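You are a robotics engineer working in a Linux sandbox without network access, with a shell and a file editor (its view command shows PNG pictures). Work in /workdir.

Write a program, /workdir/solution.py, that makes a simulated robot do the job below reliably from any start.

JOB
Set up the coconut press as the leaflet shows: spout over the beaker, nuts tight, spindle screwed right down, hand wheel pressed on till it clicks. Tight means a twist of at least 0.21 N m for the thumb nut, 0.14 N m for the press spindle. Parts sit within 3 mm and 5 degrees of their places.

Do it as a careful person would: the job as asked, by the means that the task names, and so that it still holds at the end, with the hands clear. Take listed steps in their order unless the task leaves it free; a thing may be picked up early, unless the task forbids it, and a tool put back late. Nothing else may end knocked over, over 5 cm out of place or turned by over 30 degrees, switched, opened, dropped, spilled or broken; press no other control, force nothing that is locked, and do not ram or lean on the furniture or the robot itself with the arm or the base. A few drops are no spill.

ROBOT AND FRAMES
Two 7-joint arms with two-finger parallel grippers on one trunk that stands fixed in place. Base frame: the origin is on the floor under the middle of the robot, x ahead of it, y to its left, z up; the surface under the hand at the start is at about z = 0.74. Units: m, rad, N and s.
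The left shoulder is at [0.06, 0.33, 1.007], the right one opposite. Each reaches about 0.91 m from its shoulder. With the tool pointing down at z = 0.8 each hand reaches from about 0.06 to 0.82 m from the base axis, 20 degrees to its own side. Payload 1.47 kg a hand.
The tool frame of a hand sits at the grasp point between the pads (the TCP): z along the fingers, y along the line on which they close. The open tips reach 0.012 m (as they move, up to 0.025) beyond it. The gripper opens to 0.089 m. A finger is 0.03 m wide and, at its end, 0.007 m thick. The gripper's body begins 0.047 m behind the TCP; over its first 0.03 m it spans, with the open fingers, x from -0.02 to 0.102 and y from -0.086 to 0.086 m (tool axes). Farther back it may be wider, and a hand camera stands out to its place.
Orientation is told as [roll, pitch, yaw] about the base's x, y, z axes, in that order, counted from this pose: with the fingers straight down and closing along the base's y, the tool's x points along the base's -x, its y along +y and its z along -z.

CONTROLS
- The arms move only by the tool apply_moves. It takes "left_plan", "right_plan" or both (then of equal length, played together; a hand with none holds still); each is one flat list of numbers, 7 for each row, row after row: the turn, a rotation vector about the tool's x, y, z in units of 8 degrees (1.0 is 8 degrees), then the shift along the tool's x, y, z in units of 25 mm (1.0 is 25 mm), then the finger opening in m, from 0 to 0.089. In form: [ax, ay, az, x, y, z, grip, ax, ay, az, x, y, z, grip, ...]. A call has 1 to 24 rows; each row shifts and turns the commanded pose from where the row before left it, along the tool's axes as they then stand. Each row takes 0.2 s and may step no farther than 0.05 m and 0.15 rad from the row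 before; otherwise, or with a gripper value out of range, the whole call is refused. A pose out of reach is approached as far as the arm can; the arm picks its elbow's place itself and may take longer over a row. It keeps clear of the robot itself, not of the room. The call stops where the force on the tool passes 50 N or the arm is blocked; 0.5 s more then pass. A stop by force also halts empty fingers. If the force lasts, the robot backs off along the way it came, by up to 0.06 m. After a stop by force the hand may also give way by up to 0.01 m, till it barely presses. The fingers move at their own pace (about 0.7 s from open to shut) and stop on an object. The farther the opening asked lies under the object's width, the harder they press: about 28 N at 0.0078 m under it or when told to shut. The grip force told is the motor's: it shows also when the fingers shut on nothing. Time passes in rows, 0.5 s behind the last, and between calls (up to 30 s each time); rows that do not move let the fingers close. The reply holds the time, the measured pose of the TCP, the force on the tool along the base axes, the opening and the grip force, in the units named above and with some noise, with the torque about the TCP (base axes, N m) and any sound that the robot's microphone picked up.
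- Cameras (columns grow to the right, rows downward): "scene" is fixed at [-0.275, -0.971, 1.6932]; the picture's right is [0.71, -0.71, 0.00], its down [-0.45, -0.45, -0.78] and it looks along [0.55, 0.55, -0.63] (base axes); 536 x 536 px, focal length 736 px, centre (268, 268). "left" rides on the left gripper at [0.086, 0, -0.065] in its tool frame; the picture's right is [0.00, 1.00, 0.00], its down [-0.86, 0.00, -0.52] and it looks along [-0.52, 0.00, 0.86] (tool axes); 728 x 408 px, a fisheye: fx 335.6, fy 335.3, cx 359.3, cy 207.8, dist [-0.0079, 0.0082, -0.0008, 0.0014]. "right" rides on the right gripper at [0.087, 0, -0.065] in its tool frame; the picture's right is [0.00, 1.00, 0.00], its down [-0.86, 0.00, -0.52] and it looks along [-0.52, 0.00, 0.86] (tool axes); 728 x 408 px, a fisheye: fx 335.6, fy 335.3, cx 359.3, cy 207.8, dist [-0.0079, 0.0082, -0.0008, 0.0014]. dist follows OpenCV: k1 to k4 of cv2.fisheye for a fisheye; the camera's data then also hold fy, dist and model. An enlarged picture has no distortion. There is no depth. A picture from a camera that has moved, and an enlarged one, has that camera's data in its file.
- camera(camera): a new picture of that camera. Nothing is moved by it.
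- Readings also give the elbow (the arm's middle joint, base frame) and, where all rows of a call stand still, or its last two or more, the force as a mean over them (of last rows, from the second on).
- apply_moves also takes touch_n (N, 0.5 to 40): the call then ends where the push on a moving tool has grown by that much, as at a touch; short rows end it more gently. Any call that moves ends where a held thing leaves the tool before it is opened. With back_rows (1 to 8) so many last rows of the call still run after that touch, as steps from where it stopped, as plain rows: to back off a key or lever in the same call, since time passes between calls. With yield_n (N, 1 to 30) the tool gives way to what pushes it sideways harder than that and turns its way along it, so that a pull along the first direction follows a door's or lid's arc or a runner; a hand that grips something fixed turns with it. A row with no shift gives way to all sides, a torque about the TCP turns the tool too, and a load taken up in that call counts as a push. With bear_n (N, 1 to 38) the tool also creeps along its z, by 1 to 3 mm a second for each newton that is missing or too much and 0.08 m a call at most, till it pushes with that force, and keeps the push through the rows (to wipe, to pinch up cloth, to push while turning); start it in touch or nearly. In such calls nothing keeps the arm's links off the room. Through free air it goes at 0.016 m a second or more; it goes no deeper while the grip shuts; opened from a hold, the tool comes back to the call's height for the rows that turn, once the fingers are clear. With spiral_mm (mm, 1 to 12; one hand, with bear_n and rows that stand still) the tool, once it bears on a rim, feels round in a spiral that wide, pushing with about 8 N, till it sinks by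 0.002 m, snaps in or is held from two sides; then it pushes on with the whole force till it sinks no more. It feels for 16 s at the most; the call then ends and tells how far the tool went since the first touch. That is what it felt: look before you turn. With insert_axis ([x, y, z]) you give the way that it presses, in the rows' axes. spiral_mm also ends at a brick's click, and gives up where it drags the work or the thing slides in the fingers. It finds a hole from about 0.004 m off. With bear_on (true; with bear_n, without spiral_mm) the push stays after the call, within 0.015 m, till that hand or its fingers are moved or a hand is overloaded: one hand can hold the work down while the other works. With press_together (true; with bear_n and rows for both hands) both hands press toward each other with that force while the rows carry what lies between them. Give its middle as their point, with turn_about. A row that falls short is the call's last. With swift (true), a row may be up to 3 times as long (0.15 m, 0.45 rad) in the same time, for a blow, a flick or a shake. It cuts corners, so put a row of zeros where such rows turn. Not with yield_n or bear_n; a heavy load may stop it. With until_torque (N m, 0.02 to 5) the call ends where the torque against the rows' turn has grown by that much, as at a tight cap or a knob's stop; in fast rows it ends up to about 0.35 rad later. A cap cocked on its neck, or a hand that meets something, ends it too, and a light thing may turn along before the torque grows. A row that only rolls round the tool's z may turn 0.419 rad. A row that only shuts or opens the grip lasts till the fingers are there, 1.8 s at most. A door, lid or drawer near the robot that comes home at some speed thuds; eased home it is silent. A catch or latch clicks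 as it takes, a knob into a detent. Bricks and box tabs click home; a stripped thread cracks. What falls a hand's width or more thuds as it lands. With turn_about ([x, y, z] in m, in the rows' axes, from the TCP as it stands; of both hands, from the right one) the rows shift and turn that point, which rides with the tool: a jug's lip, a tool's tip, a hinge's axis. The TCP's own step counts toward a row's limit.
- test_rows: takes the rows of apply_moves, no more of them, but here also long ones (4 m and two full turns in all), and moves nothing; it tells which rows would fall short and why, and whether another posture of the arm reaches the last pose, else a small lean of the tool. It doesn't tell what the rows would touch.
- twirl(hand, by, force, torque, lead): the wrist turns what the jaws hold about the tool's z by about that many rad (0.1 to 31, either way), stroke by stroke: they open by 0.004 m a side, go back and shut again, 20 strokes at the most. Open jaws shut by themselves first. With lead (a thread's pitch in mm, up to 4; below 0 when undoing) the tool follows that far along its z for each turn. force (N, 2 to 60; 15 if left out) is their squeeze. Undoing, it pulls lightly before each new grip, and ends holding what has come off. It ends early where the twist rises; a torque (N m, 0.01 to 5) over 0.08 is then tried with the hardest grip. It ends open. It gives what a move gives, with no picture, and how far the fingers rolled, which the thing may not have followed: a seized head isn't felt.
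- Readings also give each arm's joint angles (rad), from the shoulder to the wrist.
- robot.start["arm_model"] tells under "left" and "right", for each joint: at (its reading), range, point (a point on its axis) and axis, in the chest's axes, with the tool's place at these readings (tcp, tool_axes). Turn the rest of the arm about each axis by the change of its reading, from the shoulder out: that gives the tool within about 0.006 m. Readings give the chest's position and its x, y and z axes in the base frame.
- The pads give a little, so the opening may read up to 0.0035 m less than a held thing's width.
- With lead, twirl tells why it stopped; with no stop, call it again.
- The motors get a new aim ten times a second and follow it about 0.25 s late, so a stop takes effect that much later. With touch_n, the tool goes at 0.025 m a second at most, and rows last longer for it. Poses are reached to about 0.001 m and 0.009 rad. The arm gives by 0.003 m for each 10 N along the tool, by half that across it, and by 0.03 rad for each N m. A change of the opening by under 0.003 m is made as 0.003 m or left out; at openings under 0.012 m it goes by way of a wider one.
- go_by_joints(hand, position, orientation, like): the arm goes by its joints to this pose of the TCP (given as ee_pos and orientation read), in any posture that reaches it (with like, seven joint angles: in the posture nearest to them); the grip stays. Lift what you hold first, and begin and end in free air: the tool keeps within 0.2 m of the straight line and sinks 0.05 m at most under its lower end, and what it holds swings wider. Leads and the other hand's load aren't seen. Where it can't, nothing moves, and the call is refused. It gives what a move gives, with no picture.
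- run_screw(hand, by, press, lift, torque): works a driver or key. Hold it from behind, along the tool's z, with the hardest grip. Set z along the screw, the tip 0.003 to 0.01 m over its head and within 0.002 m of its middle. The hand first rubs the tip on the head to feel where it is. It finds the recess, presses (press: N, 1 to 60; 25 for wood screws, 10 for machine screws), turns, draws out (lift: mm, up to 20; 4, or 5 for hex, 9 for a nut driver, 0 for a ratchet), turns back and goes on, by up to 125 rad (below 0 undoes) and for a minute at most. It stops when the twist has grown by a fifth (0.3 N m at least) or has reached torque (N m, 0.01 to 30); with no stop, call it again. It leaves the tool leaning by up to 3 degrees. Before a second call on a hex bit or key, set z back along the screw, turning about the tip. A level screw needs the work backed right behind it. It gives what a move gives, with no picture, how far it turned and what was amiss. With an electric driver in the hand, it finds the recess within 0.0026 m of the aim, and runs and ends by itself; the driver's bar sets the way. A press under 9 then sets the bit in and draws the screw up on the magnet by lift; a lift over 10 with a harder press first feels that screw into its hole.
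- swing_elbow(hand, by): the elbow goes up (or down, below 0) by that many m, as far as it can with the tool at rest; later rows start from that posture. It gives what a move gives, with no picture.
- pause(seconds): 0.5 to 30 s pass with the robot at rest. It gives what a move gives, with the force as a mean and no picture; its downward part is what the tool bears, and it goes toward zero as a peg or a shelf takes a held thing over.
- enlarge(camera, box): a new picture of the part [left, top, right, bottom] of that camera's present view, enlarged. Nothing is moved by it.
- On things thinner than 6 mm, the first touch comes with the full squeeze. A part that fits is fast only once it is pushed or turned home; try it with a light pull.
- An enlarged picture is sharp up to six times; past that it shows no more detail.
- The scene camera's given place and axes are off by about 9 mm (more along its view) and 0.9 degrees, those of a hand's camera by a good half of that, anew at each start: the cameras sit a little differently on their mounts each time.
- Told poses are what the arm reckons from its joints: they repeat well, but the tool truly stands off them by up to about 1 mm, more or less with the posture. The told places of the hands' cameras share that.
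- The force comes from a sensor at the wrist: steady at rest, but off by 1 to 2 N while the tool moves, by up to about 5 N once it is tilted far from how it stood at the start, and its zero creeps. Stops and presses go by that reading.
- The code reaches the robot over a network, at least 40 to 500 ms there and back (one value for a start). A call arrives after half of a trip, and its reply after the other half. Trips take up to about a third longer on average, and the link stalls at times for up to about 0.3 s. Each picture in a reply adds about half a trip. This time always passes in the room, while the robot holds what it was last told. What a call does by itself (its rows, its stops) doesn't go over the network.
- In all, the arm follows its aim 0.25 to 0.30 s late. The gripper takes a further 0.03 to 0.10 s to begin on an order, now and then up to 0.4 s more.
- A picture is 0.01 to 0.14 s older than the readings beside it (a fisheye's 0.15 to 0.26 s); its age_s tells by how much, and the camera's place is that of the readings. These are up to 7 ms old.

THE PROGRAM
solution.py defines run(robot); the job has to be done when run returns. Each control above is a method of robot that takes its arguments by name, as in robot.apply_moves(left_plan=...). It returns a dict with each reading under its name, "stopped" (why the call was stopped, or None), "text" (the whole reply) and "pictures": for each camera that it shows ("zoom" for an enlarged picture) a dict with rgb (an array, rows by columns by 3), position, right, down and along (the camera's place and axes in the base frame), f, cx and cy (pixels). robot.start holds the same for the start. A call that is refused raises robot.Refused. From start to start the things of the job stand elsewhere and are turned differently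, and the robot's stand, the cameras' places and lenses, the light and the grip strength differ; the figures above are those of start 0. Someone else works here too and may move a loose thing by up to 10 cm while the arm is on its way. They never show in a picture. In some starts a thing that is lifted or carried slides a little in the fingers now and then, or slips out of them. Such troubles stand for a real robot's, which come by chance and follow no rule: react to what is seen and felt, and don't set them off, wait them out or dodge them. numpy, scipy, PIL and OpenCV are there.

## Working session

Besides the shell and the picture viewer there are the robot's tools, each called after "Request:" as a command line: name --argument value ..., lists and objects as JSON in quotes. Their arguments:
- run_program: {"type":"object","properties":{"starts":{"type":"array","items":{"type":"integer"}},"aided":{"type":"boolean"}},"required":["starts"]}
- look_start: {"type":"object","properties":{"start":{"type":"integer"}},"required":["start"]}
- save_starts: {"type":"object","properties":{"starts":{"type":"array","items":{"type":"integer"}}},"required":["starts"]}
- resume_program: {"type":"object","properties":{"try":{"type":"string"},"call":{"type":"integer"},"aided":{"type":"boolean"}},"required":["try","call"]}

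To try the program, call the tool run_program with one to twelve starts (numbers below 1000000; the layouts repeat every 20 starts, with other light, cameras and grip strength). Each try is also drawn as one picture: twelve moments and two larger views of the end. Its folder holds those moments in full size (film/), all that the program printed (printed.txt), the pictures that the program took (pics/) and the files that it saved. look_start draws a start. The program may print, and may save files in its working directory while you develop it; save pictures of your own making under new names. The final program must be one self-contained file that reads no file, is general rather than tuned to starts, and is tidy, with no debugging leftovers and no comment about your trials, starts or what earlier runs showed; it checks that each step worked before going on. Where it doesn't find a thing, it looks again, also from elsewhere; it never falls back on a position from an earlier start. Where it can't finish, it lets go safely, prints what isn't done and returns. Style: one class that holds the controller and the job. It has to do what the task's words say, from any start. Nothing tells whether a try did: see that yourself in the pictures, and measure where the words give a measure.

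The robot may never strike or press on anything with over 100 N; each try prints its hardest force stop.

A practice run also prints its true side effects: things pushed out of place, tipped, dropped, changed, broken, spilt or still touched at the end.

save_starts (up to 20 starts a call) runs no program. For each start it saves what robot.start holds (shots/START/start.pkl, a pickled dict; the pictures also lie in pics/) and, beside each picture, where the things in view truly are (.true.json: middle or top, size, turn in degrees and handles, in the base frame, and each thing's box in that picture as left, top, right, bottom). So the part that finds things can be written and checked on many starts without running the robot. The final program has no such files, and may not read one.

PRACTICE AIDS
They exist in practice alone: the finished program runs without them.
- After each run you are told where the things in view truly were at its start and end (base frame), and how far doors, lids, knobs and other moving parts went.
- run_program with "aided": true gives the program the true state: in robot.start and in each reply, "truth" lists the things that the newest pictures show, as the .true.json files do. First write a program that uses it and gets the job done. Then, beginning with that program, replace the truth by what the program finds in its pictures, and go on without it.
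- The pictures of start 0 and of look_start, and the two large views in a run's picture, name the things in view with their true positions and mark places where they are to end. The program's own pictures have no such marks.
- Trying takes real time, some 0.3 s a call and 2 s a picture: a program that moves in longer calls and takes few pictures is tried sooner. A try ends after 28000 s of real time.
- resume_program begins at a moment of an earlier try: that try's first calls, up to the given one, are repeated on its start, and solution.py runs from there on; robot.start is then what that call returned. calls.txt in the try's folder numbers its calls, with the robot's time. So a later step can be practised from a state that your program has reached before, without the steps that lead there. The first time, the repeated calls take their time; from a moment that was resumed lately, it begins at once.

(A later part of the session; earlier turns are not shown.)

```bash
cd /workdir; for k in 4 6 7 8 10 12 13 14 15 18 19; do echo "== $k"; grep -E "DROP |< inspect|RELAY|!! [^pf]|left the tool" runs/029_start$k/log.txt | sed -E 's/^  (#[0-9]+) t[0-9]+ apply . .*p (\[[^]]*\]) o.* g ([0-9. ]+) J.*left the tool.*/\1 SLIP \2 g \3/; s/ lean [0-9.]*\// \//; s/ true .*//; s/  +/ /g; s/take.*RELAY/RELAY/; s/\.[0-9]s\)/s)/' | cut -c1-110 | uniq -f1 | head -24; done
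```

```text
== 4
DROP beaker 7
#123 < inspect False at [369.7 142.9] 0.03 tilt 7 err [-11.7 -45.8 80.8] /0
#146 < inspect True at [381.3 188. ] 0.85 tilt 0 err [0.3 0.2 0.9] /0
#166 SLIP [569.5 -77.7 177.5] g 44.8 0.1
#166 !! place stopped in row 11 (right hand): the held thing left the tool; the commanded pose is now the meas
#297 SLIP [333.3 23.2 122.9] g 0.0 19.1
#297 !! place stopped in row 6 (right hand): the held thing left the tool; the commanded pose is now the measu
#337 < inspect True at [333.8 23.7] 0.71 tilt 0 err [-0.1 0.8 1. ] /0
#352 SLIP [432.8 -34. 245. ] g 0.0 22.6
#352 !! place stopped in row 5 (right hand): the held thing left the tool; the commanded pose is now the measu
#391 < inspect False at [432.7 -34. ] 0.17 tilt 0 err [ 91.7 -62. 199. ] /131
#414 < inspect True at [352.6 30.1] 0.66 tilt 131 err [ 1. 0.7 -0.3] /131
#414 < plan plate left grasp 17 cost 0.51 RELAY [351. 107.5 770.9]55 (16s)
#441 < inspect True at [351.8 116.5] 0.73 tilt 0 err [0.7 0.8 0.9] /0
DROP first nut 7
#548 < inspect False at [ 353.7 -470.3] 0.1 tilt 19 err [-26.8 -0. 79. ] /0
#571 < inspect True at [ 378.9 -468.3] 0.68 tilt 0 err [-0.7 0.9 0. ] /0
#761 < inspect True at [ 574.6 -343.7] 0.34 tilt 81 err [-0.5 1.1 -0.5] /81
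#761 < plan spindle right grasp 1 cost 2.19 RELAY [ 603. -366.1 745.8]81 (3s)
#786 < inspect True at [ 603.4 -334.8] 0.26 tilt 81 err [-0.5 1.4 -0.5] /81
== 6
DROP beaker 19
#122 < inspect False at [479.5 144.4] 0.0 tilt 19 err [ 86.3 -27.7 76.1] /90
#145 < inspect True at [395.4 171. ] 0.78 tilt 90 err [-0.3 -0.2 -0.1] /90
#145 < plan beaker right grasp 11 cost 0.93 RELAY [387. -33. 740.4]0 (29s)
== 7
DROP basket 32
#190 < inspect False at [506.9 550.5] 0.04 tilt 32 err [-103.1 -33.5 85.1] /0
#212 < inspect True at [609.8 584.7] 0.77 tilt 0 err [ 0.2 -0.2 0. ] /0
DROP plate 43
#320 < inspect True at [269.3 179.3] 0.81 tilt 0 err [ 0.7 -1. -1.5] /0
#605 < inspect True at [319.2 -98.4] 0.31 tilt 81 err [-0.2 -0.5 -0.5] /81
== 8
DROP basket 40
#206 < inspect False at [559.4 370.6] 0.03 tilt 40 err [-100.6 -43.4 86.8] /0
#229 < inspect True at [659.6 414.1] 0.78 tilt 0 err [-0.3 1. 0. ] /0
DROP cake 1
#309 < inspect True at [356.3 322.7] 0.75 tilt 0 err [ 0.2 -0. 0. ] /0
#527 SLIP [ 378.7 -318.4 178.2] g 0.0 22.8
#527 !! place stopped in row 7 (right hand): the held thing left the tool; the commanded pose is now the measu
#570 < inspect False at [ 378.8 -317.4] 0.04 tilt 2 err [-136.3 -190.4 -29.9] /0
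#622 < inspect True at [ 515.5 -132.3] 0.69 tilt 0 err [ 0.6 0.4 -0. ] /0
#634 SLIP [ 515.9 -126.6 261.9] g 0.0 23.0
#634 !! place stopped in row 4 (right hand): the held thing left the tool; the commanded pose is now the measu
#676 < inspect False at [ 515.9 -126.4] 0.32 tilt 0 err [ 4.9 3.6 53.7] /0
#698 < inspect False at [512.6 -45.5] 0.27 tilt 0 err [ 4.9 3.6 53.7] /0
#737 < inspect True at [ 512.4 -134.6] 0.35 tilt 180 err [-4.4 6. 16. ] /0
#737 < plan second nut right grasp 29 cost 0.74 RELAY [521. 165. 754.4]90 (42s)
#746 !! measure the second nut is not where it was
#788 < inspect False at [ 498.5 -114.4] 0.3 tilt 180 err [-12.5 15.6 16. ] /0
#811 < inspect False at [509.5 -44. ] 0.28 tilt 180 err [-12.5 15.6 16. ] /0
#821 < inspect False at [ 517.2 -128.4] 0.33 tilt 180 err [-12.5 15.6 16. ] /0
#857 < inspect False at [940.1 595.6] 0.04 tilt 180 err [-12.5 15.6 16. ] /0
#867 < inspect False at [418.5 606.1] 0.08 tilt 180 err [-12.5 15.6 16. ] /0
#877 < inspect False at [234.9 254.3] 0.1 tilt 180 err [-12.5 15.6 16. ] /0
#915 < inspect True at [ 504.2 -135.6] 0.38 tilt 172 err [-5.8 6.9 18.3] /0
#915 < plan second nut right grasp 29 cost 0.73 RELAY [521. 165. 754.4]90 (25s)
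== 10
#110 < plan pan left grasp 2 cost 0.80 RELAY [576. 318. 740.]0 (5s)
#136 < inspect True at [563.9 317.7] 0.59 tilt 0 err [-0.3 -0.1 0. ] /0 yaw -0.3
DROP bar 0
#295 < inspect True at [ 634.5 -360.1] 0.82 tilt 0 err [ 0.3 -0.1 0.5] /0
DROP first nut 42
#373 < inspect False at [ 459.6 -268.3] 0.0 tilt 30 err [100.1 17.5 75.1] /90
#395 < inspect True at [ 370.7 -307.6] 0.6 tilt 0 err [0.2 0. 0. ] /0
#497 !! measure the second nut is not where it was
#539 < inspect False at [ 370.8 -304.9] 0.17 tilt 0 err [ 18.8 -15.9 -7. ] /90
#562 < inspect True at [ 351.8 -286.9] 0.38 tilt 90 err [0.6 0.6 0.8] /90
#562 < plan second nut right grasp 38 cost 0.99 RELAY [360. 147. 740.]0 (16s)
== 12
DROP basket 17
#189 < inspect False at [566.4 477.4] 0.03 tilt 17 err [-106.6 -45.6 81. ] /0
#211 < inspect True at [672.7 523.1] 0.78 tilt 0 err [ 0. -0.6 0. ] /0
#340 SLIP [ 609.2 -292.5 85.6] g 0.0 20.8
#340 !! place stopped in row 5 (right hand): the held thing left the tool; the commanded pose is now the measu
#382 < inspect True at [ 609.9 -293.7] 0.38 tilt 0 err [-29.6 58. 0.5] /0
#552 < inspect True at [ 622.1 -316.7] 0.45 tilt 0 err [-17.4 35.3 0.5] /0
#721 < inspect True at [ 637.5 -343.2] 0.51 tilt 0 err [-5.7 12.2 0.5] /0
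#940 < inspect True at [ 493.2 -173.4] 0.37 tilt 74 err [0.2 0.7 0. ] /74
#940 < plan spindle right grasp 5 cost 3.76 RELAY [ 396. -411.1 745.8]81 (5s)
#965 < inspect True at [ 395.6 -379.4] 0.23 tilt 81 err [ 0.8 0.8 -0.5] /81
DROP wheel 0
#1097 < inspect False at [ 500.4 -281.9] 0.17 tilt 1 err [-17.5 -10.9 75.5] /48
#1120 < inspect True at [ 522.5 -268.4] 0.54 tilt 49 err [ 0.9 -0. -0.3] /48
#1120 < plan wheel right grasp 40 cost 0.54 RELAY [ 594. -276. 740.]0 (36s)
#1133 SLIP [ 587.2 -231.2 108.6] g 0.0 20.3
#1133 !! place stopped in row 18 (right hand): the held thing left the tool; the commanded pose is now the mea
#1174 < inspect False at [ 585.8 -240.9] 0.0 tilt 11 err [107.1 32.2 67.2] /180
#1196 < inspect True at [ 478.6 -273. ] 0.57 tilt 180 err [ 1.1 0.3 -2. ] /180
#1196 < plan wheel right grasp 28 cost 0.60 RELAY [ 468. -317.8 767.7]90 (9s)
#1222 < inspect True at [ 468.4 -298.7] 0.48 tilt 90 err [ 0.5 0.8 -0.3] /90
#1222 < plan wheel right grasp 39 cost 0.87 RELAY [ 585. -303. 740.]0 (20s)
#1248 < inspect True at [ 585.2 -303.3] 0.68 tilt 0 err [1. 0.2 0. ] /0
== 13
DROP bar 37
#299 < inspect True at [ 567.8 -369.7] 0.79 tilt 0 err [-0. -1.1 0.3] /0
DROP first nut 41
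#378 < inspect False at [ 299.6 -359.8] -0.0 tilt 29 at [ 296.7 -359. 81.9] lean 28.5 (4s)
#401 < inspect True at [ 294.8 -296.6] 0.79 tilt 0 at [ 295.4 -296. 0. ] lean 0.0 (4s)
#496 !! measure the second nut is not where it was
#537 < inspect False at [ 295.6 -297.3] 0.0 tilt 0 at [ 295.6 -297.3 0. ] lean 0.0 (4s)
#560 < inspect True at [ 244.3 -348.4] 0.72 tilt 180 at [ 244. -348.7 16. ] lean 0.0 (4s)
#601 < inspect True at [ 244. -348.7] 0.72 tilt 180 at [ 243.8 -348.7 16. ] lean 0.0 (5s)
#642 < inspect True at [ 243.8 -348.7] 0.7 tilt 180 at [ 243.9 -348.6 16. ] lean 0.0 (3s)
#683 < inspect True at [ 243.9 -348.6] 0.71 tilt 180 at [ 244. -348.7 16. ] lean 0.0 (5s)
#724 < inspect True at [ 244. -348.7] 0.71 tilt 180 at [ 243.7 -348.8 16. ] lean 0.0 (4s)
== 14
DROP basket 40
#174 < inspect False at [633.7 491.6] 0.03 tilt 40 err [-104.3 33.6 88.4] /0
#196 < inspect True at [737.5 457.9] 0.69 tilt 0 err [-0. -0.2 0. ] /0
#232 SLIP [400.5 450.3 144.2] g 46.2 0.1
#232 !! place stopped in row 7 (left hand): the held thing left the tool; the commanded pose is now the measur
#274 < inspect True at [401. 450.3] 0.57 tilt 0 err [-0.6 -1.3 0. ] /0
#282 !! measure the cake is not where it was
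#323 < inspect True at [391.9 449.3] 0.58 tilt 0 err [-0.5 -1.5 0. ] /0
#331 !! measure the cake is not where it was
#372 < inspect True at [391.8 449.6] 0.57 tilt 0 err [-0.5 -1.4 0. ] /0
#380 !! measure the cake is not where it was
#421 < inspect True at [391.8 449.3] 0.57 tilt 0 err [-0.6 -1.3 0. ] /0
#429 !! measure the cake is not where it was
#470 < inspect True at [392.1 449.4] 0.61 tilt 0 err [-0.7 -1.2 0. ] /0
#478 !! measure the cake is not where it was
== 15
DROP cake 3
#198 < inspect True at [413.6 324.3] 0.69 tilt 0 err [-0.2 -0.5 0. ] /0
DROP first nut 49
#440 < inspect False at [ 356. -414.7] 0.0 tilt 37 at [ 352.4 -413.8 85.7] lean 37.0 (4s)
#463 < inspect True at [ 359.2 -356.1] 0.61 tilt 180 at [ 359.1 -355.6 16. ] lean 0.0 (4s)
#503 < inspect True at [ 359.1 -355.6] 0.62 tilt 180 at [ 358.9 -356. 16. ] lean 0.0 (4s)
#543 < inspect True at [ 358.9 -356. ] 0.68 tilt 180 at [ 358.8 -355.6 16. ] lean 0.0 (4s)
#583 < inspect True at [ 358.8 -355.6] 0.65 tilt 180 at [ 358.8 -355.6 16. ] lean 0.0 (3s)
#623 < inspect True at [ 358.8 -355.6] 0.65 tilt 180 at [ 358.8 -355.8 16. ] lean 0.0 (4s)
== 18
DROP beaker 7
#123 < inspect False at [352.3 48.1] 0.01 tilt 7 err [-50.3 -27.5 79.8] /0
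#146 < inspect True at [401.4 75.7] 0.86 tilt 0 err [-0.1 -0.3 0.9] /0
#498 < inspect True at [ 538.4 -103.3] 0.28 tilt 81 err [ 1.6 -2. -0.5] /81
#595 SLIP [ 548.6 -288.4 90.2] g 0.0 15.7
#595 !! place stopped in row 4 (right hand): the held thing left the tool; the commanded pose is now the measu
#637 < inspect True at [ 548.1 -289.4] 0.66 tilt 0 err [ 0.8 -1.7 0. ] /0
DROP wheel 34
#692 < inspect False at [ 548.1 -290.4] 0.01 tilt 22 err [78.5 29.6 80.5] /180
#714 < inspect True at [ 469.3 -322.8] 0.62 tilt 180 err [ 0.7 -1.8 -2. ] /180
#714 < plan wheel right grasp 28 cost 0.60 RELAY [ 468. -326.8 767.7]90 (9s)
#741 < inspect True at [ 468.6 -308.3] 0.53 tilt 90 err [ 0.8 -0.6 0.7] /90
#741 < plan wheel right grasp 11 cost 0.67 RELAY [ 405. -276. 740.]0 (32s)
#768 < inspect True at [ 405.2 -276.5] 0.69 tilt 0 err [ 0.4 -0.6 0. ] /0
== 19
DROP plate 18
#255 < inspect True at [ 391.6 -201.8] 0.84 tilt 0 err [-1.3 -0.6 -1.5] /0
#497 < inspect True at [ 529.6 -163.7] 0.26 tilt 81 err [-0.9 -1. -0.5] /81
#497 < plan spindle right grasp 4 cost 3.54 RELAY [ 396. -248.9 745.8]81 (10s)
DROP spindle 18
#552 < inspect True at [ 543. -152.5] 0.27 tilt 81 err [-1.3 -0.5 -0.5] /81
#552 < plan spindle right grasp 4 cost 3.54 RELAY [ 396. -248.9 745.8]81 (8s)
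#578 < inspect True at [ 394.8 -280. ] 0.23 tilt 81 err [-1. -0.8 -0.5] /81
```

```bash
cd /workdir && r(){ awk -v a=$2 -v b=$3 '{n=$1; sub("#","",n); if(n+0>=a && n+0<=b) print}' runs/$1/log.txt | grep -v " enlarge " | sed -E 's/ M \[[^]]*\]//; s/ apply / /; s/  +/ /g; s/ true .*//' | cut -c1-200; echo; }; r 029_start6 146 155; r 029_start10 574 586; r 029_start14 275 284; n=$(grep -m1 "fell short" runs/029_start19/log.txt | cut -d' ' -f1 | tr -d '#'); r 029_start19 $((n-4)) $((n+2)); grep -E "CAKE OFF|centre_cake|is_seated cake" runs/029*/log.txt | sed -E 's/runs.029_start//; s/.log.txt//; s/\[.0\.[0-9]+ z.*err/err/; s/ lean.*//'
```

```text
 #146 t353 l p [359.8 519.6 331.8] o [0.004, 0.0, -2.576] F [0.2, -0.3, 0.2] g 88.7 0.0 J [-0.6 -0.4 0.1 2.1 0. 1.4 -0. ] 
 #147 t354 l p [359.9 519.7 330.7] o [0.002, 0.0, -2.578] F [0.3, 0.1, -0.1] g 88.7 0.0 J [-0.6 -0.4 0.1 2.2 0. 1.4 -0. ] 
 #148 t355 go_by l p [359.8 519.8 329.5] o [0.002, 0.0, -2.576] F [-0.1, -0.3, -0.1] g 88.7 0.1 J [-0.5 -0.4 -0. 2.2 -0. 1.4 0. ] 
 #149 t356 r p [ 359.6 -520.2 329.8] o [-0.004, 0.002, 2.58] F [0.3, -0.5, -0.6] g 71.9 0.1 J [-0.5 -0.4 -0. 2.2 -0. 1.4 0. ] 
 #150 t362 r p [331.9 112. 102.9] o [0.11, 0.922, 2.981] F [0.1, -0.6, -0.8] g 71.9 0.1 J [ 0.8 0.5 0.6 2. -1.3 1.3 2.4] 
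#150 !! place the arm fell short of its aim
#150 t362/686 > free_hand 
 #151 t363 r p [330.9 112.2 104.3] o [0.108, 0.922, 2.981] F [0.0, -0.3, -0.4] g 71.9 0.0 J [ 0.8 0.5 0.6 2. -1.3 1.3 2.4] 
#151 !! free_hand the arm fell short of its aim
#151 t363/687 > free_hand 
 #152 t364 r p [330.8 112.2 104.3] o [0.108, 0.922, 2.983] F [0.1, -0.5, -0.5] g 71.9 0.1 J [ 0.8 0.5 0.6 2. -1.3 1.3 2.4] 
#152 !! free_hand the arm fell short of its aim
#152 t364/688 > free_hand 
 #153 t365 r p [330.8 112.2 104.3] o [0.108, 0.922, 2.983] F [0.2, -0.6, -0.4] g 71.9 0.3 J [ 0.8 0.5 0.6 2. -1.3 1.3 2.4] 
#153 !! free_hand the arm fell short of its aim
#153 t365/690 > free_hand 
 #154 t366 r p [330.8 112.2 104.3] o [0.108, 0.922, 2.983] F [0.0, -0.5, -0.4] g 71.9 0.1 J [ 0.8 0.5 0.6 2. -1.3 1.3 2.4] 
#154 !! free_hand the arm fell short of its aim
#154 t366/691 > free_hand 
 #155 t367 r p [330.8 112.2 104.3] o [0.108, 0.922, 2.983] F [-0.1, -0.5, -0.5] g 71.9 0.0 J [ 0.8 0.5 0.6 2. -1.3 1.3 2.4] 
#155 !! free_hand the arm fell short of its aim

 #574 t1189 r p [ 326.3 -233.4 102.2] o [-0.002, -0.52, -1.117] F [-0.4, 0.1, -0.2] g 29.6 27.7 J [-0. -0.4 0.7 2.8 -0.3 0.8 -1.1] 
 #575 t1194 r p [299.6 63.6 76.7] o [0.775, 0.459, -2.615] F [-0.4, 0.3, -0.7] g 29.6 28.4 J [ 0.9 0.6 0.6 2. -1. 1.4 1.7] 
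#575 t1194/2235 > free_hand 
 #576 t1195 r {'touch_n': 12} p [299.1 63.9 78.8] o [0.773, 0.459, -2.613] F [-0.3, 0.4, -0.4] g 29.6 27.6 J [ 0.9 0.6 0.6 2. -1. 1.4 1.7] 
#576 t1195/2238 > free_hand 
 #577 t1196 r {'touch_n': 12} p [299.2 63.6 78.5] o [0.775, 0.457, -2.613] F [-0.3, 0.3, -0.7] g 29.6 28.3 J [ 0.9 0.6 0.6 2. -1. 1.4 1.7] 
#577 t1196/2241 > free_hand 
 #578 t1197 r {'touch_n': 12} p [299.2 63.6 78.5] o [0.775, 0.457, -2.613] F [-0.3, 0.4, -0.5] g 29.6 27.7 J [ 0.9 0.6 0.6 2. -1. 1.4 1.7] 
#578 t1197/2243 > free_hand 
 #579 t1199 r {'touch_n': 12} p [299.2 63.6 78.5] o [0.775, 0.457, -2.613] F [-0.2, 0.3, -0.7] g 29.6 27.5 J [ 0.9 0.6 0.6 2. -1. 1.4 1.7] 
#579 t1199/2246 > free_hand 
 #580 t1200 r {'touch_n': 12} p [299.2 63.6 78.5] o [0.775, 0.457, -2.613] F [-0.3, 0.3, -0.8] g 29.6 28.3 J [ 0.9 0.6 0.6 2. -1. 1.4 1.7] 

 #275 t547 l p [394. 431.4 300.4] o [0.0, -0.003, 1.225] F [0.1, 0.6, 0.5] g 74.8 0.1 J [ 0. -0.5 -0.2 2.3 -0.1 1.3 -2.1] 
 #276 t551 l p [391.3 450.7 138.7] o [-0.002, -0.003, -2.88] F [0.3, 0.8, 0.2] g 74.8 0.0 J [-0.4 -0.3 0. 2.6 -0. 0.8 -0.1] 
 #277 t552 l p [391.1 449.6 138.7] o [-0.002, -0.003, -2.882] F [0.4, 0.7, 0.3] g 74.8 0.0 J [-0.4 -0.3 0. 2.6 -0. 0.8 -0.1] 
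#279 < measure cake 0.50 err [-0.1 -1.7 0. ] lean 0.0/0
 #280 t558 l {'touch_n': 4} p [392. 449.4 64.1] o [-0.002, -0.003, -2.882] F [0.1, 0.5, 0.7] g 74.8 0.1 J [-0.3 -0.1 0. 2.7 -0. 0.6 -0.1] 
#282 !! measure the cake is not where it was
#282 !! place the cake is not where it was
#282 t559/1043 > free_hand 
 #283 t562 l p [391.7 449.5 139.5] o [-0.004, 0.002, -2.881] F [-0.1, 0.5, 0.3] g 74.8 0.0 J [-0.3 -0.3 -0. 2.6 -0. 0.8 -0.1] 
#283 t562/1047 > look_around cake
 #284 t566 l p [499.3 539.9 320.4] o [0.003, 0.002, -1.566] F [0.2, 0.5, 0.4] g 74.8 0.1 J [-0.5 0. 0. 1.7 -0. 1.4 1.1] 

 #678 t1378 r {'touch_n': 22} p [566.6 -24.6 256.9] o [0.0, 0.007, -2.574] F [-0.2, -0.7, 1.7] g 55.1 27.9 J [ 0.5 0.4 0.1 1.4 -0. 1.3 0. ] {'stopped': "stopped in row 12 (right hand): the force on th
 #679 t1382 r {'touch_n': 30} p [566.5 -24.3 256.5] o [0.005, 0.012, -2.574] F [-0.2, -0.7, 2.6] g 55.1 27.9 J [ 0.5 0.4 0.1 1.4 -0. 1.3 0. ] {'stopped': "stopped in row 16 (right hand): the force on 
 #680 t1388 r {'touch_n': 36} p [569.1 -22.7 242.7] o [0.005, 0.03, -2.573] F [-4.3, -3.7, 29.9] g 54.8 26.5 J [ 0.5 0.4 0.1 1.5 -0. 1.2 0. ] {'heard': 'snap'}
 #681 t1390 r p [569. -22.8 242.3] o [0.005, 0.028, -2.573] F [0.2, -0.2, 0.1] g 74.5 0.0 J [ 0.5 0.4 0.1 1.5 -0. 1.2 0. ] 
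 #682 t1393 r p [565.7 -24.4 293.6] o [0.002, 0.0, -2.573] F [0.1, 0.0, 0.2] g 74.5 0.0 J [ 0.5 0.4 0.1 1.3 -0. 1.4 0. ] 
#682 !! place the arm fell short of its aim
#682 t1393/2747 > free_hand 
 #683 t1396 r p [565.4 -24.8 368.8] o [0.002, 0.0, -2.573] F [0.5, -0.2, 0.3] g 74.5 0.1 J [ 0.5 0.5 0.1 1. -0.1 1.7 0. ] 
#683 t1396/2751 > look_around wheel
 #684 t1400 r p [ 499.2 -540.6 320.7] o [-0.002, 0.0, 1.566] F [0.4, 0.0, 0.3] g 74.5 0.1 J [-0.1 0. -0.4 1.7 0. 1.4 1.1] 

10:CAKE OFF 0
10:#212 < is_seated cake True off [ 0.1 -0.1  0. ] err [ 0.3 -0.4  0. ]
12:CAKE OFF -4
12:#271 < is_seated cake False off [-3.7  3.   0. ] err [-0.5  0.1  0. ]
12:#271 t519/1019 > centre_cake 
12:#302 < is_seated cake True off [-0.6  0.3  0. ] err [-0.4 -0.6  0. ]
13:CAKE OFF 4
13:#187 < is_seated cake False off [ 2.2 -3.4  0. ] err [-0.2  0.   0. ]
13:#187 t358/706 > centre_cake 
13:#215 < is_seated cake True off [-0.1 -0.6  0. ] err [ 0.5 -0.2  0. ]
15:CAKE OFF -4
15:#232 < is_seated cake False off [-1.2 -5.4  0. ] err [ 0.6 -0.6  0. ]
15:#232 t443/835 > centre_cake 
15:#264 < is_seated cake False off [-1.1 -5.1  0. ] err [-0.3 -0.3  0. ]
15:#264 t495/931 > centre_cake 
15:#302 < is_seated cake False off [-1.1 -2.6  0. ] err [-0.3 -0.8  0. ]
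15:#302 t554/1046 > centre_cake 
15:#330 < is_seated cake True off [-0.3 -1.3  0. ] err [ 0.5 -1.5  0. ]
18:CAKE OFF 0
18:#252 < is_seated cake True off [2.2 0.1 0. ] err [0.5 0.  0. ]
19:CAKE OFF -4
19:#175 < is_seated cake False off [-2.8  3.5  0. ] err [-0.5 -0.   0. ]
19:#175 t350/720 > centre_cake 
19:#204 < is_seated cake True off [-0.8  0.4  0. ] err [-0.6 -0.1  0. ]
4:CAKE OFF -4
4:#282 < is_seated cake True off [-0.3  1.4  0. ] err [0.3 0.5 0. ]
7:CAKE OFF 0
7:#262 < is_seated cake True off [ 0.  -0.1  0. ] err [ 0.6 -0.7  0. ]
8:CAKE OFF 4
8:#345 < is_seated cake False off [ 3.8 -2.6  0. ] err [0.  0.2 0. ]
8:#345 t683/1273 > centre_cake 
8:#373 < is_seated cake True off [-1.2 -0.2  0. ] err [ 0.1 -0.3  0. ]
```

```bash
cd /workdir && wc -l src/*.py && cat mk.sh && cat src/a_geom.py src/b_shapes.py
```

```text
  243 src/a_geom.py
  138 src/b_shapes.py
  530 src/c_vision.py
  135 src/d_arm.py
  147 src/e_motion.py
  188 src/f_seeing.py
   88 src/g_plan.py
  291 src/h_job.py
 1760 total
#!/bin/bash
cd /workdir; cat src/*.py dev_log.py > solution.py; python3 -m py_compile solution.py && awk 'length>100{print FILENAME": "FNR" long"}' src/*.py
"""Sets up the coconut press: beaker, pan, basket, cake, plate, bar, nuts, spindle, wheel.

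Every part is described by a few tubes and boxes. The same description is used to find the part
in the hand cameras (by its edges), to measure it in the fingers, and to keep the hands off it.
Poses are 4 x 4 matrices in metres; the shapes are written down in millimetres.
"""
import itertools
from types import SimpleNamespace

import cv2
import numpy as np
from scipy import ndimage
from scipy.optimize import least_squares
from scipy.spatial.transform import Rotation

MM = 0.001
DEG = np.pi / 180
TABLE_Z = 0.74


# ---------------------------------------------------------------------------------- poses

def shift(x=0.0, y=0.0, z=0.0):
    pose = np.eye(4)
    pose[:3, 3] = x, y, z
    return pose


def turn(x=0.0, y=0.0, z=0.0):
    pose = np.eye(4)
    pose[:3, :3] = cv2.Rodrigues(np.array([x, y, z], float))[0]
    return pose


def nudge(step):
    """The pose that a step (three shifts, three turns) stands for."""
    return shift(*step[:3]) @ turn(*step[3:])


def inverse(pose):
    return np.linalg.inv(pose)


def apply(pose, points):
    return np.asarray(points) @ pose[:3, :3].T + pose[:3, 3]


def rotation_vector(pose):
    return Rotation.from_matrix(pose[:3, :3]).as_rotvec()


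def heading(pose):
    return np.arctan2(pose[1, 0], pose[0, 0])


def lean(pose):
    """The angle between a pose's z axis and the plumb line."""
    return np.arccos(min(1.0, abs(pose[2, 2])))


def tilt_of(pose):
    """How far a part is tipped from upright, in degrees."""
    return np.arccos(np.clip(pose[2, 2], -1, 1)) / DEG


def wrap(angle):
    return (angle + np.pi) % (2 * np.pi) - np.pi


def apart(a, b):
    """The level distance between two poses."""
    return np.linalg.norm(a[:2, 3] - b[:2, 3])


def standing(x, y, z=TABLE_Z, yaw=0.0):
    return shift(x, y, z) @ turn(z=yaw)


def pointing_down(x, y, z, yaw):
    """A tool pose with the fingers down and the camera on the side that yaw points to."""
    return standing(x, y, z, yaw) @ turn(x=np.pi)


def raised(pose, by):
    return shift(z=by) @ pose


def at_height(pose, z):
    return raised(pose, z - pose[2, 3])


# --------------------------------------------------------------------------------- solids

def tube(radius, low, high, bore=0.0, bevel=0.0, x=0.0, y=0.0, drawn=True):
    return SimpleNamespace(round=True, frame=shift(x * MM, y * MM, (low + high) / 2 * MM),
                           half=np.array([radius, radius, (high - low) / 2]) * MM,
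                           bore=bore * MM, bevel=bevel * MM, drawn=drawn)


def box(xs, ys, zs, yaw=0.0, drawn=True):
    spans = np.array([xs, ys, zs], float) * MM
    return SimpleNamespace(round=False, frame=turn(z=yaw * DEG) @ shift(*spans.mean(1)),
                           half=np.abs(spans[:, 1] - spans[:, 0]) / 2, drawn=drawn)


def rod(start, end, radius):
    """A tube between two points."""
    length = np.linalg.norm(end - start)
    x, y, z = (end - start) / length
    return placed([tube(radius, 0, length / MM)],
                  standing(*start, np.arctan2(y, x)) @ turn(y=np.arccos(z)))


def placed(shape, pose):
    return [SimpleNamespace(**{**vars(solid), "frame": pose @ solid.frame}) for solid in shape]


def distance_to(shape, points):
    """How far each point is from the nearest solid; below zero inside one."""
    nearest = np.full(len(points), np.inf)
    for solid in shape:
        local = (points - solid.frame[:3, 3]) @ solid.frame[:3, :3]
        if solid.round:
            radius = np.hypot(local[:, 0], local[:, 1])
            across = radius - solid.half[0]
            if solid.bore:
                across = np.maximum(across, solid.bore - radius)
            beyond = np.c_[across, np.abs(local[:, 2]) - solid.half[2]]
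        else:
            beyond = np.abs(local) - solid.half
        outside = np.linalg.norm(np.maximum(beyond, 0), axis=1)
        nearest = np.minimum(nearest, outside + np.minimum(beyond.max(1), 0))
    return nearest


def lowest(shape):
    return min(solid.frame[2, 3] - np.abs(solid.frame[2, :3]) @ solid.half for solid in shape)


def in_the_way(shape, points, eye):
    """The solids that come near the lines from some points to the eye."""
    if not shape or not len(points):
        return []
    middle = points.mean(0)
    sight = (eye - middle) / np.linalg.norm(eye - middle)
    aside = np.linalg.norm(np.cross([solid.frame[:3, 3] for solid in shape] - eye, sight), axis=1)
    sizes = np.linalg.norm([solid.half for solid in shape], axis=1)
    return itertools.compress(shape, aside - sizes < np.linalg.norm(points - middle, axis=1).max())


def hidden_by(shape, points, eye):
    """Which points have a solid between them and the eye."""
    hidden = np.zeros(len(points), bool)
    for solid in in_the_way(shape, points, eye):
        start = (points - solid.frame[:3, 3]) @ solid.frame[:3, :3]
        ray = (eye - points) @ solid.frame[:3, :3] + 1e-9

        def through_cylinder(radius):
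            a, b = (ray[:, :2] ** 2).sum(1), (ray[:, :2] * start[:, :2]).sum(1)
            root = np.sqrt(np.maximum(b * b - a * ((start[:, :2] ** 2).sum(1) - radius ** 2), 0))
            return (-b - root) / a, (-b + root) / a

        half = solid.half - [0, 0, solid.bevel] if solid.round else solid.half
        ends = np.stack([(-half - start) / ray, (half - start) / ray])
        enter, leave = np.maximum(ends.min(0).max(1), 0), np.minimum(ends.max(0).min(1), 1)
        hollow = 0
        if solid.round:
            near, far = through_cylinder(half[0])
            enter, leave = np.maximum(enter, near), np.minimum(leave, far)
            near, far = through_cylinder(solid.bore)
            hollow = np.maximum(np.minimum(leave, far) - np.maximum(enter, near), 0)
        hidden |= (leave - enter - hollow) * np.linalg.norm(ray, axis=1) > 0.3 * MM
    return hidden


def outline(shape, eye, spacing):
    """Points and directions along the edges and silhouettes of solids, as seen from the eye."""
    points, tangents = [np.zeros((0, 3))], [np.zeros((0, 3))]

    def line(frame, a, b):
        length = np.linalg.norm(b - a)
        count = int(length / spacing + 0.3)
        if count:
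            points.append(apply(frame, a + np.outer((np.arange(count) + 0.5) / count, b - a)))
            tangents.append(np.tile(frame[:3, :3] @ (b - a) / length, (count, 1)))

    def circle(frame, radius, z):
        angle = np.linspace(0, 2 * np.pi, max(12, int(2 * np.pi * radius / spacing)), False)
        cos, sin = np.cos(angle), np.sin(angle)
        points.append(apply(frame, np.c_[radius * cos, radius * sin, np.full_like(cos, z)]))
        tangents.append(np.c_[-sin, cos, 0 * cos] @ frame[:3, :3].T)

    for solid in shape:
        if solid.round:
            radius, _, top = solid.half
            for side in (-1, 1):
                circle(solid.frame, radius, side * (top - solid.bevel))
                if solid.bevel:
                    circle(solid.frame, radius - solid.bevel, side * top)
                if solid.bore:
                    circle(solid.frame, solid.bore, side * top)
            x, y, _ = apply(inverse(solid.frame), eye)
            if np.hypot(x, y) > radius:
                for side in (-1, 1):
                    angle = np.arctan2(y, x) + side * np.arccos(radius / np.hypot(x, y))
                    end = np.array([radius * np.cos(angle), radius * np.sin(angle),
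                                    top - solid.bevel])
                    line(solid.frame, end * [1, 1, -1], end)
        else:
            for axis, a, b in itertools.product(range(3), (-1, 1), (-1, 1)):
                line(solid.frame, np.roll([-1, a, b], axis) * solid.half,
                     np.roll([1, a, b], axis) * solid.half)
    return np.vstack(points), np.vstack(tangents)


def edge_points(shape, spacing=6 * MM):
    return outline(shape, np.zeros(3), spacing)[0]


def clearance(shape, others, enough=0.03):
    """The least distance between two sets of solids, counted up to enough."""
    def near(some, rest):
        gaps = distance_to(rest, np.reshape([solid.frame[:3, 3] for solid in some], (-1, 3)))
        return [solid for solid, gap in zip(some, gaps)
                if gap < enough + np.linalg.norm(solid.half)]

    others = near(others, shape)
    shape = near(shape, others)
    return min(distance_to(a, edge_points(b)).min(initial=enough)
               for a, b in ((shape, others), (others, shape)))


def floor_under(solids, x, y):
    """The height of the highest surface at a place."""
    heights = TABLE_Z + np.arange(0, 0.2, MM)
    inside = distance_to(solids, np.c_[np.tile([x, y], (len(heights), 1)), heights]) < 0.5 * MM
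    return heights[inside].max(initial=TABLE_Z)


def is_resting(shape, solids):
    """Whether a shape touches the table or some solids, and reaches into neither."""
    return -2 * MM < min(lowest(shape) - TABLE_Z, clearance(shape, solids)) < 3 * MM


# ------------------------------------------------------------------------ the press's parts
# The base's frame lies on the table under the press's axis: x runs through the posts and the
# beaker's ring is on -y. Every other part has its frame in the middle of its underside.

POST_X, RING_Y = 82, -94
FOOT = [box((-99, 99), (-126.7, 61), (0, 14))]
RING = [tube(28.7, 14, 19.2, bore=25.4, y=RING_Y)]
PLATFORM = [tube(63.3, 58.5, 66), tube(24, 14, 58.5, drawn=False),
            *[box((57, 63.3), (-7, 7), (66, 73), yaw) for yaw in (45, 135, 225, 315)]]
POSTS = [tube(7.8, 12, 162, bevel=1.7, x=x) for x in (-POST_X, POST_X)]
STUDS = [tube(3.85, 161, 196, bevel=0.8, x=x) for x in (-POST_X, POST_X)]
BUSH = [tube(13.5, 16, 21, bore=7.65)]
SHAPES = {
    "base": PLATFORM + FOOT + RING + POSTS + STUDS,
    "leaflet": placed([box((0, 3), (-210, 210), (0, 306))], turn(y=30 * DEG)),
    "beaker": [tube(24.9, 0, 40.2, bore=21.9), tube(23.5, -0.4, 3, drawn=False)],
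    "pan": [tube(56, 0, 26, bore=52.7), tube(52.7, 0, 4, drawn=False),
            box((-11.8, -9.3), (-84, -55), (0, 16)), box((9.3, 11.8), (-84, -55), (0, 16)),
            box((-9.3, 9.3), (-84.5, -50), (0, 3.5)),
            *[box(radii, (-4, 4), heights, yaw) for yaw in (45, 135, 225, 315)
              for radii, heights in (((44, 47), (2, 9)), ((47, 52.5), (9, 14)))]],
    "basket": [tube(42.6, 0, 62, bore=39.9)],
    "dish": [box((-60, 60), (-60, 60), (0, 4), drawn=False),
             *[box((56, 60), (-60, 60), (0, 10), yaw) for yaw in (0, 90, 180, 270)]],
    "cake": [tube(27.4, 0, 48, bevel=2.6)],
    "plate": [tube(38.8, 1.5, 7), tube(12, 4, 38, bevel=2)],
    "bar": BUSH + [box((-100, 100), (-15.8, 15.8), (0, 16)),
                   *[tube(4.9, 0, 16, x=x) for x in (-POST_X, POST_X)]],
    "nut": [tube(14.4, 4, 16, bore=4.3), tube(9, 0, 4, bore=4.3, drawn=False)],
    "holder": [tube(13.4, 5, 30.2, bore=8.1), box((-28, 28), (-28, 28), (0, 5))],
    "spindle": [tube(13.5, 42, 60, bevel=1.5), tube(4.8, 59, 73, bevel=1),
                tube(5.5, 0, 43, bevel=1), *[tube(7, z, z + 1.2) for z in np.arange(3.9, 41, 4)]],
    "wheel": [tube(27.7, 17.5, 30), tube(11, 0, 17.5)],
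}
RESTING_TILTS = {"beaker": (0, 90, 180), "pan": (0,), "basket": (0, 90), "cake": (0, 90),
                 "plate": (0, 131), "bar": (0, 90), "nut": (0, 90, 180), "wheel": (0, 46, 90, 180)}


def tip_reach(gap):
    """How far the finger tips stand beyond the tool point; their linkage swings on an arc."""
    return np.sqrt(0.055 ** 2 - (gap / 2 - 0.009) ** 2) - 0.030


def fingers(gap):
    """The four solids of the pads and the four of their linkage, in the tool frame."""
    pad, tip = gap / 2 / MM, tip_reach(gap) / MM
    return [box((-width, width), (side * pad, side * (pad + thick)), (tip - end, tip - start))
            for width, thick, start, end in
            ((15, 7, 0, 20), (15, 13, 20, 38), (15, 24, 38, 50), (16, 42, 50, 95))
            for side in (-1, 1)]


GRIPPER = [box((-20, 20), (-45, 45), (-77, -47)), box((-38, 38), (-55, 55), (-150, -77)),
           box((68, 118), (-18, 18), (-105, -55)), box((38, 105), (-9, 9), (-150, -95)),
           tube(50, -300, -150)]


def grasps(height, width, opening, squeeze, release=None, pitches=(0, 12, -12, 20, -20, 30, -30),
           frames=(np.eye(4),), cost=0.0):
    """Ways to hold a part, with the finger tips down to a height on a frame's z axis."""
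    return [SimpleNamespace(
        pose=frame @ pointing_down(0, 0, height * MM, 0) @ turn(y=pitch * DEG)
        @ shift(x=pitch / 3 * MM, z=-tip_reach(width * MM)),
        width=width * MM, opening=opening * MM, squeeze=squeeze * MM,
        release=(release or opening) * MM, cost=cost + abs(pitch - pitches[0]) / 20)
        for pitch in pitches for frame in frames]


def part(parent, seat, free, ways, spins=24, thread=None):
    """Where a part goes in its parent, how far above that it is free, and how it is held."""
    return SimpleNamespace(
        parent=parent, seat=shift(*np.multiply(seat, MM)), free=free * MM, grasps=ways,
        spins=[turn(z=2 * np.pi * index / spins) for index in range(spins)], thread=thread)


def thread(pitch, travel, torque, ways):
    return SimpleNamespace(pitch=pitch * MM, travel=travel * MM, torque=torque, grasps=ways)


def on_wall(radius, yaws):
    return [turn(z=yaw * DEG) @ standing(0, radius * MM, 0, flip)
            for yaw in yaws for flip in (0, np.pi)]


def from_any_side(middle, *fingering):
    """Ways to hold a round part across its width, however it has fallen."""
    return grasps(*fingering, pitches=(0,), frames=[
        shift(z=middle * MM) @ turn(y=angle * DEG) @ shift(x=aside * MM)
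        for angle in range(0, 360, 30) for aside in (0, 9, -9)])


def beside_head(tilt, yaw):
    return shift(z=51 * MM) @ turn(y=-tilt * DEG) @ turn(z=yaw * DEG)


BAR_GRASPS = [*grasps(4.5, 31.8, 48, 0),
              *grasps(3, 31.8, 44, 0, cost=2, frames=[shift(x=-0.025), shift(x=0.025)])]
NUT_GRASPS = grasps(5, 29.6, 50, 0, 40)
HEAD_GRASPS = grasps(44, 26.6, 45, 0, 40)
SPINDLE_GRASPS = [*grasps(-9.5, 26.6, 42, 0, pitches=(26, 0, -20), frames=[beside_head(81, 180)]),
                  *HEAD_GRASPS[:1],
                  *grasps(7.8, 18, 32, 0, pitches=(0,), cost=3,
                          frames=[beside_head(90, 90), beside_head(90, -90)])]
PARTS = {
    "beaker": part("base", (0, RING_Y, 15), 15, grasps(16, 49.6, 72, 45, 62)),
    "pan": part("base", (0, 0, 66), 18,
                grasps(8, 4.4, 25, 0, 18, frames=on_wall(54.3, (0, 90, -90))), spins=1),
    "basket": part("pan", (0, 0, 4), 30, grasps(37, 5.6, 25, 0, frames=on_wall(41, (0,)))),
    "cake": part("basket", (0, 0, 0), 72, grasps(37, 48, 75, 46.5, 57.5, pitches=(0,))),
    "plate": part("basket", (0, 0, 48), 24, grasps(18, 23.3, 50, 0, 35)),
    "bar": part("base", (0, 0, 162), 44, BAR_GRASPS, spins=2),
    **{name: part("base", (x, 0, 185.3), 20, NUT_GRASPS,
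                  thread=thread(1.25, 7.3, 0.21, NUT_GRASPS))
       for name, x in (("first nut", POST_X), ("second nut", -POST_X))},
    "spindle": part("bar", (0, 0, 14.5), 17, SPINDLE_GRASPS,
                    thread=thread(4, 20.2, 0.14, HEAD_GRASPS)),
    "wheel": part("bar", (0, 0, 54.5), 22, grasps(17, 55.1, 75, 0)),
}
FALLEN_GRASPS = {
    "beaker": from_any_side(20, -10, 49.6, 72, 45, 62),
    "basket": from_any_side(31, -3, 85, 89, 80),
    "cake": from_any_side(24, -10, 48, 75, 46.5),
    "plate": from_any_side(4, -6, 77.3, 89, 0),
    "bar": grasps(3, 20.8, 40, 0, 30, pitches=(0,),
                  frames=[shift(z=10.5 * MM) @ turn(x=roll * DEG) for roll in (90, -90)]),
    "nut": from_any_side(10, -1, 29.6, 50, 0, 40),
    "wheel": from_any_side(23, -1, 55.1, 75, 0),
}
ON_CAKE = grasps(48, 20, 20, 20)[0]


def kind(name):
    return name.split()[-1]


def shape_of(name):
    return SHAPES[kind(name)]
```

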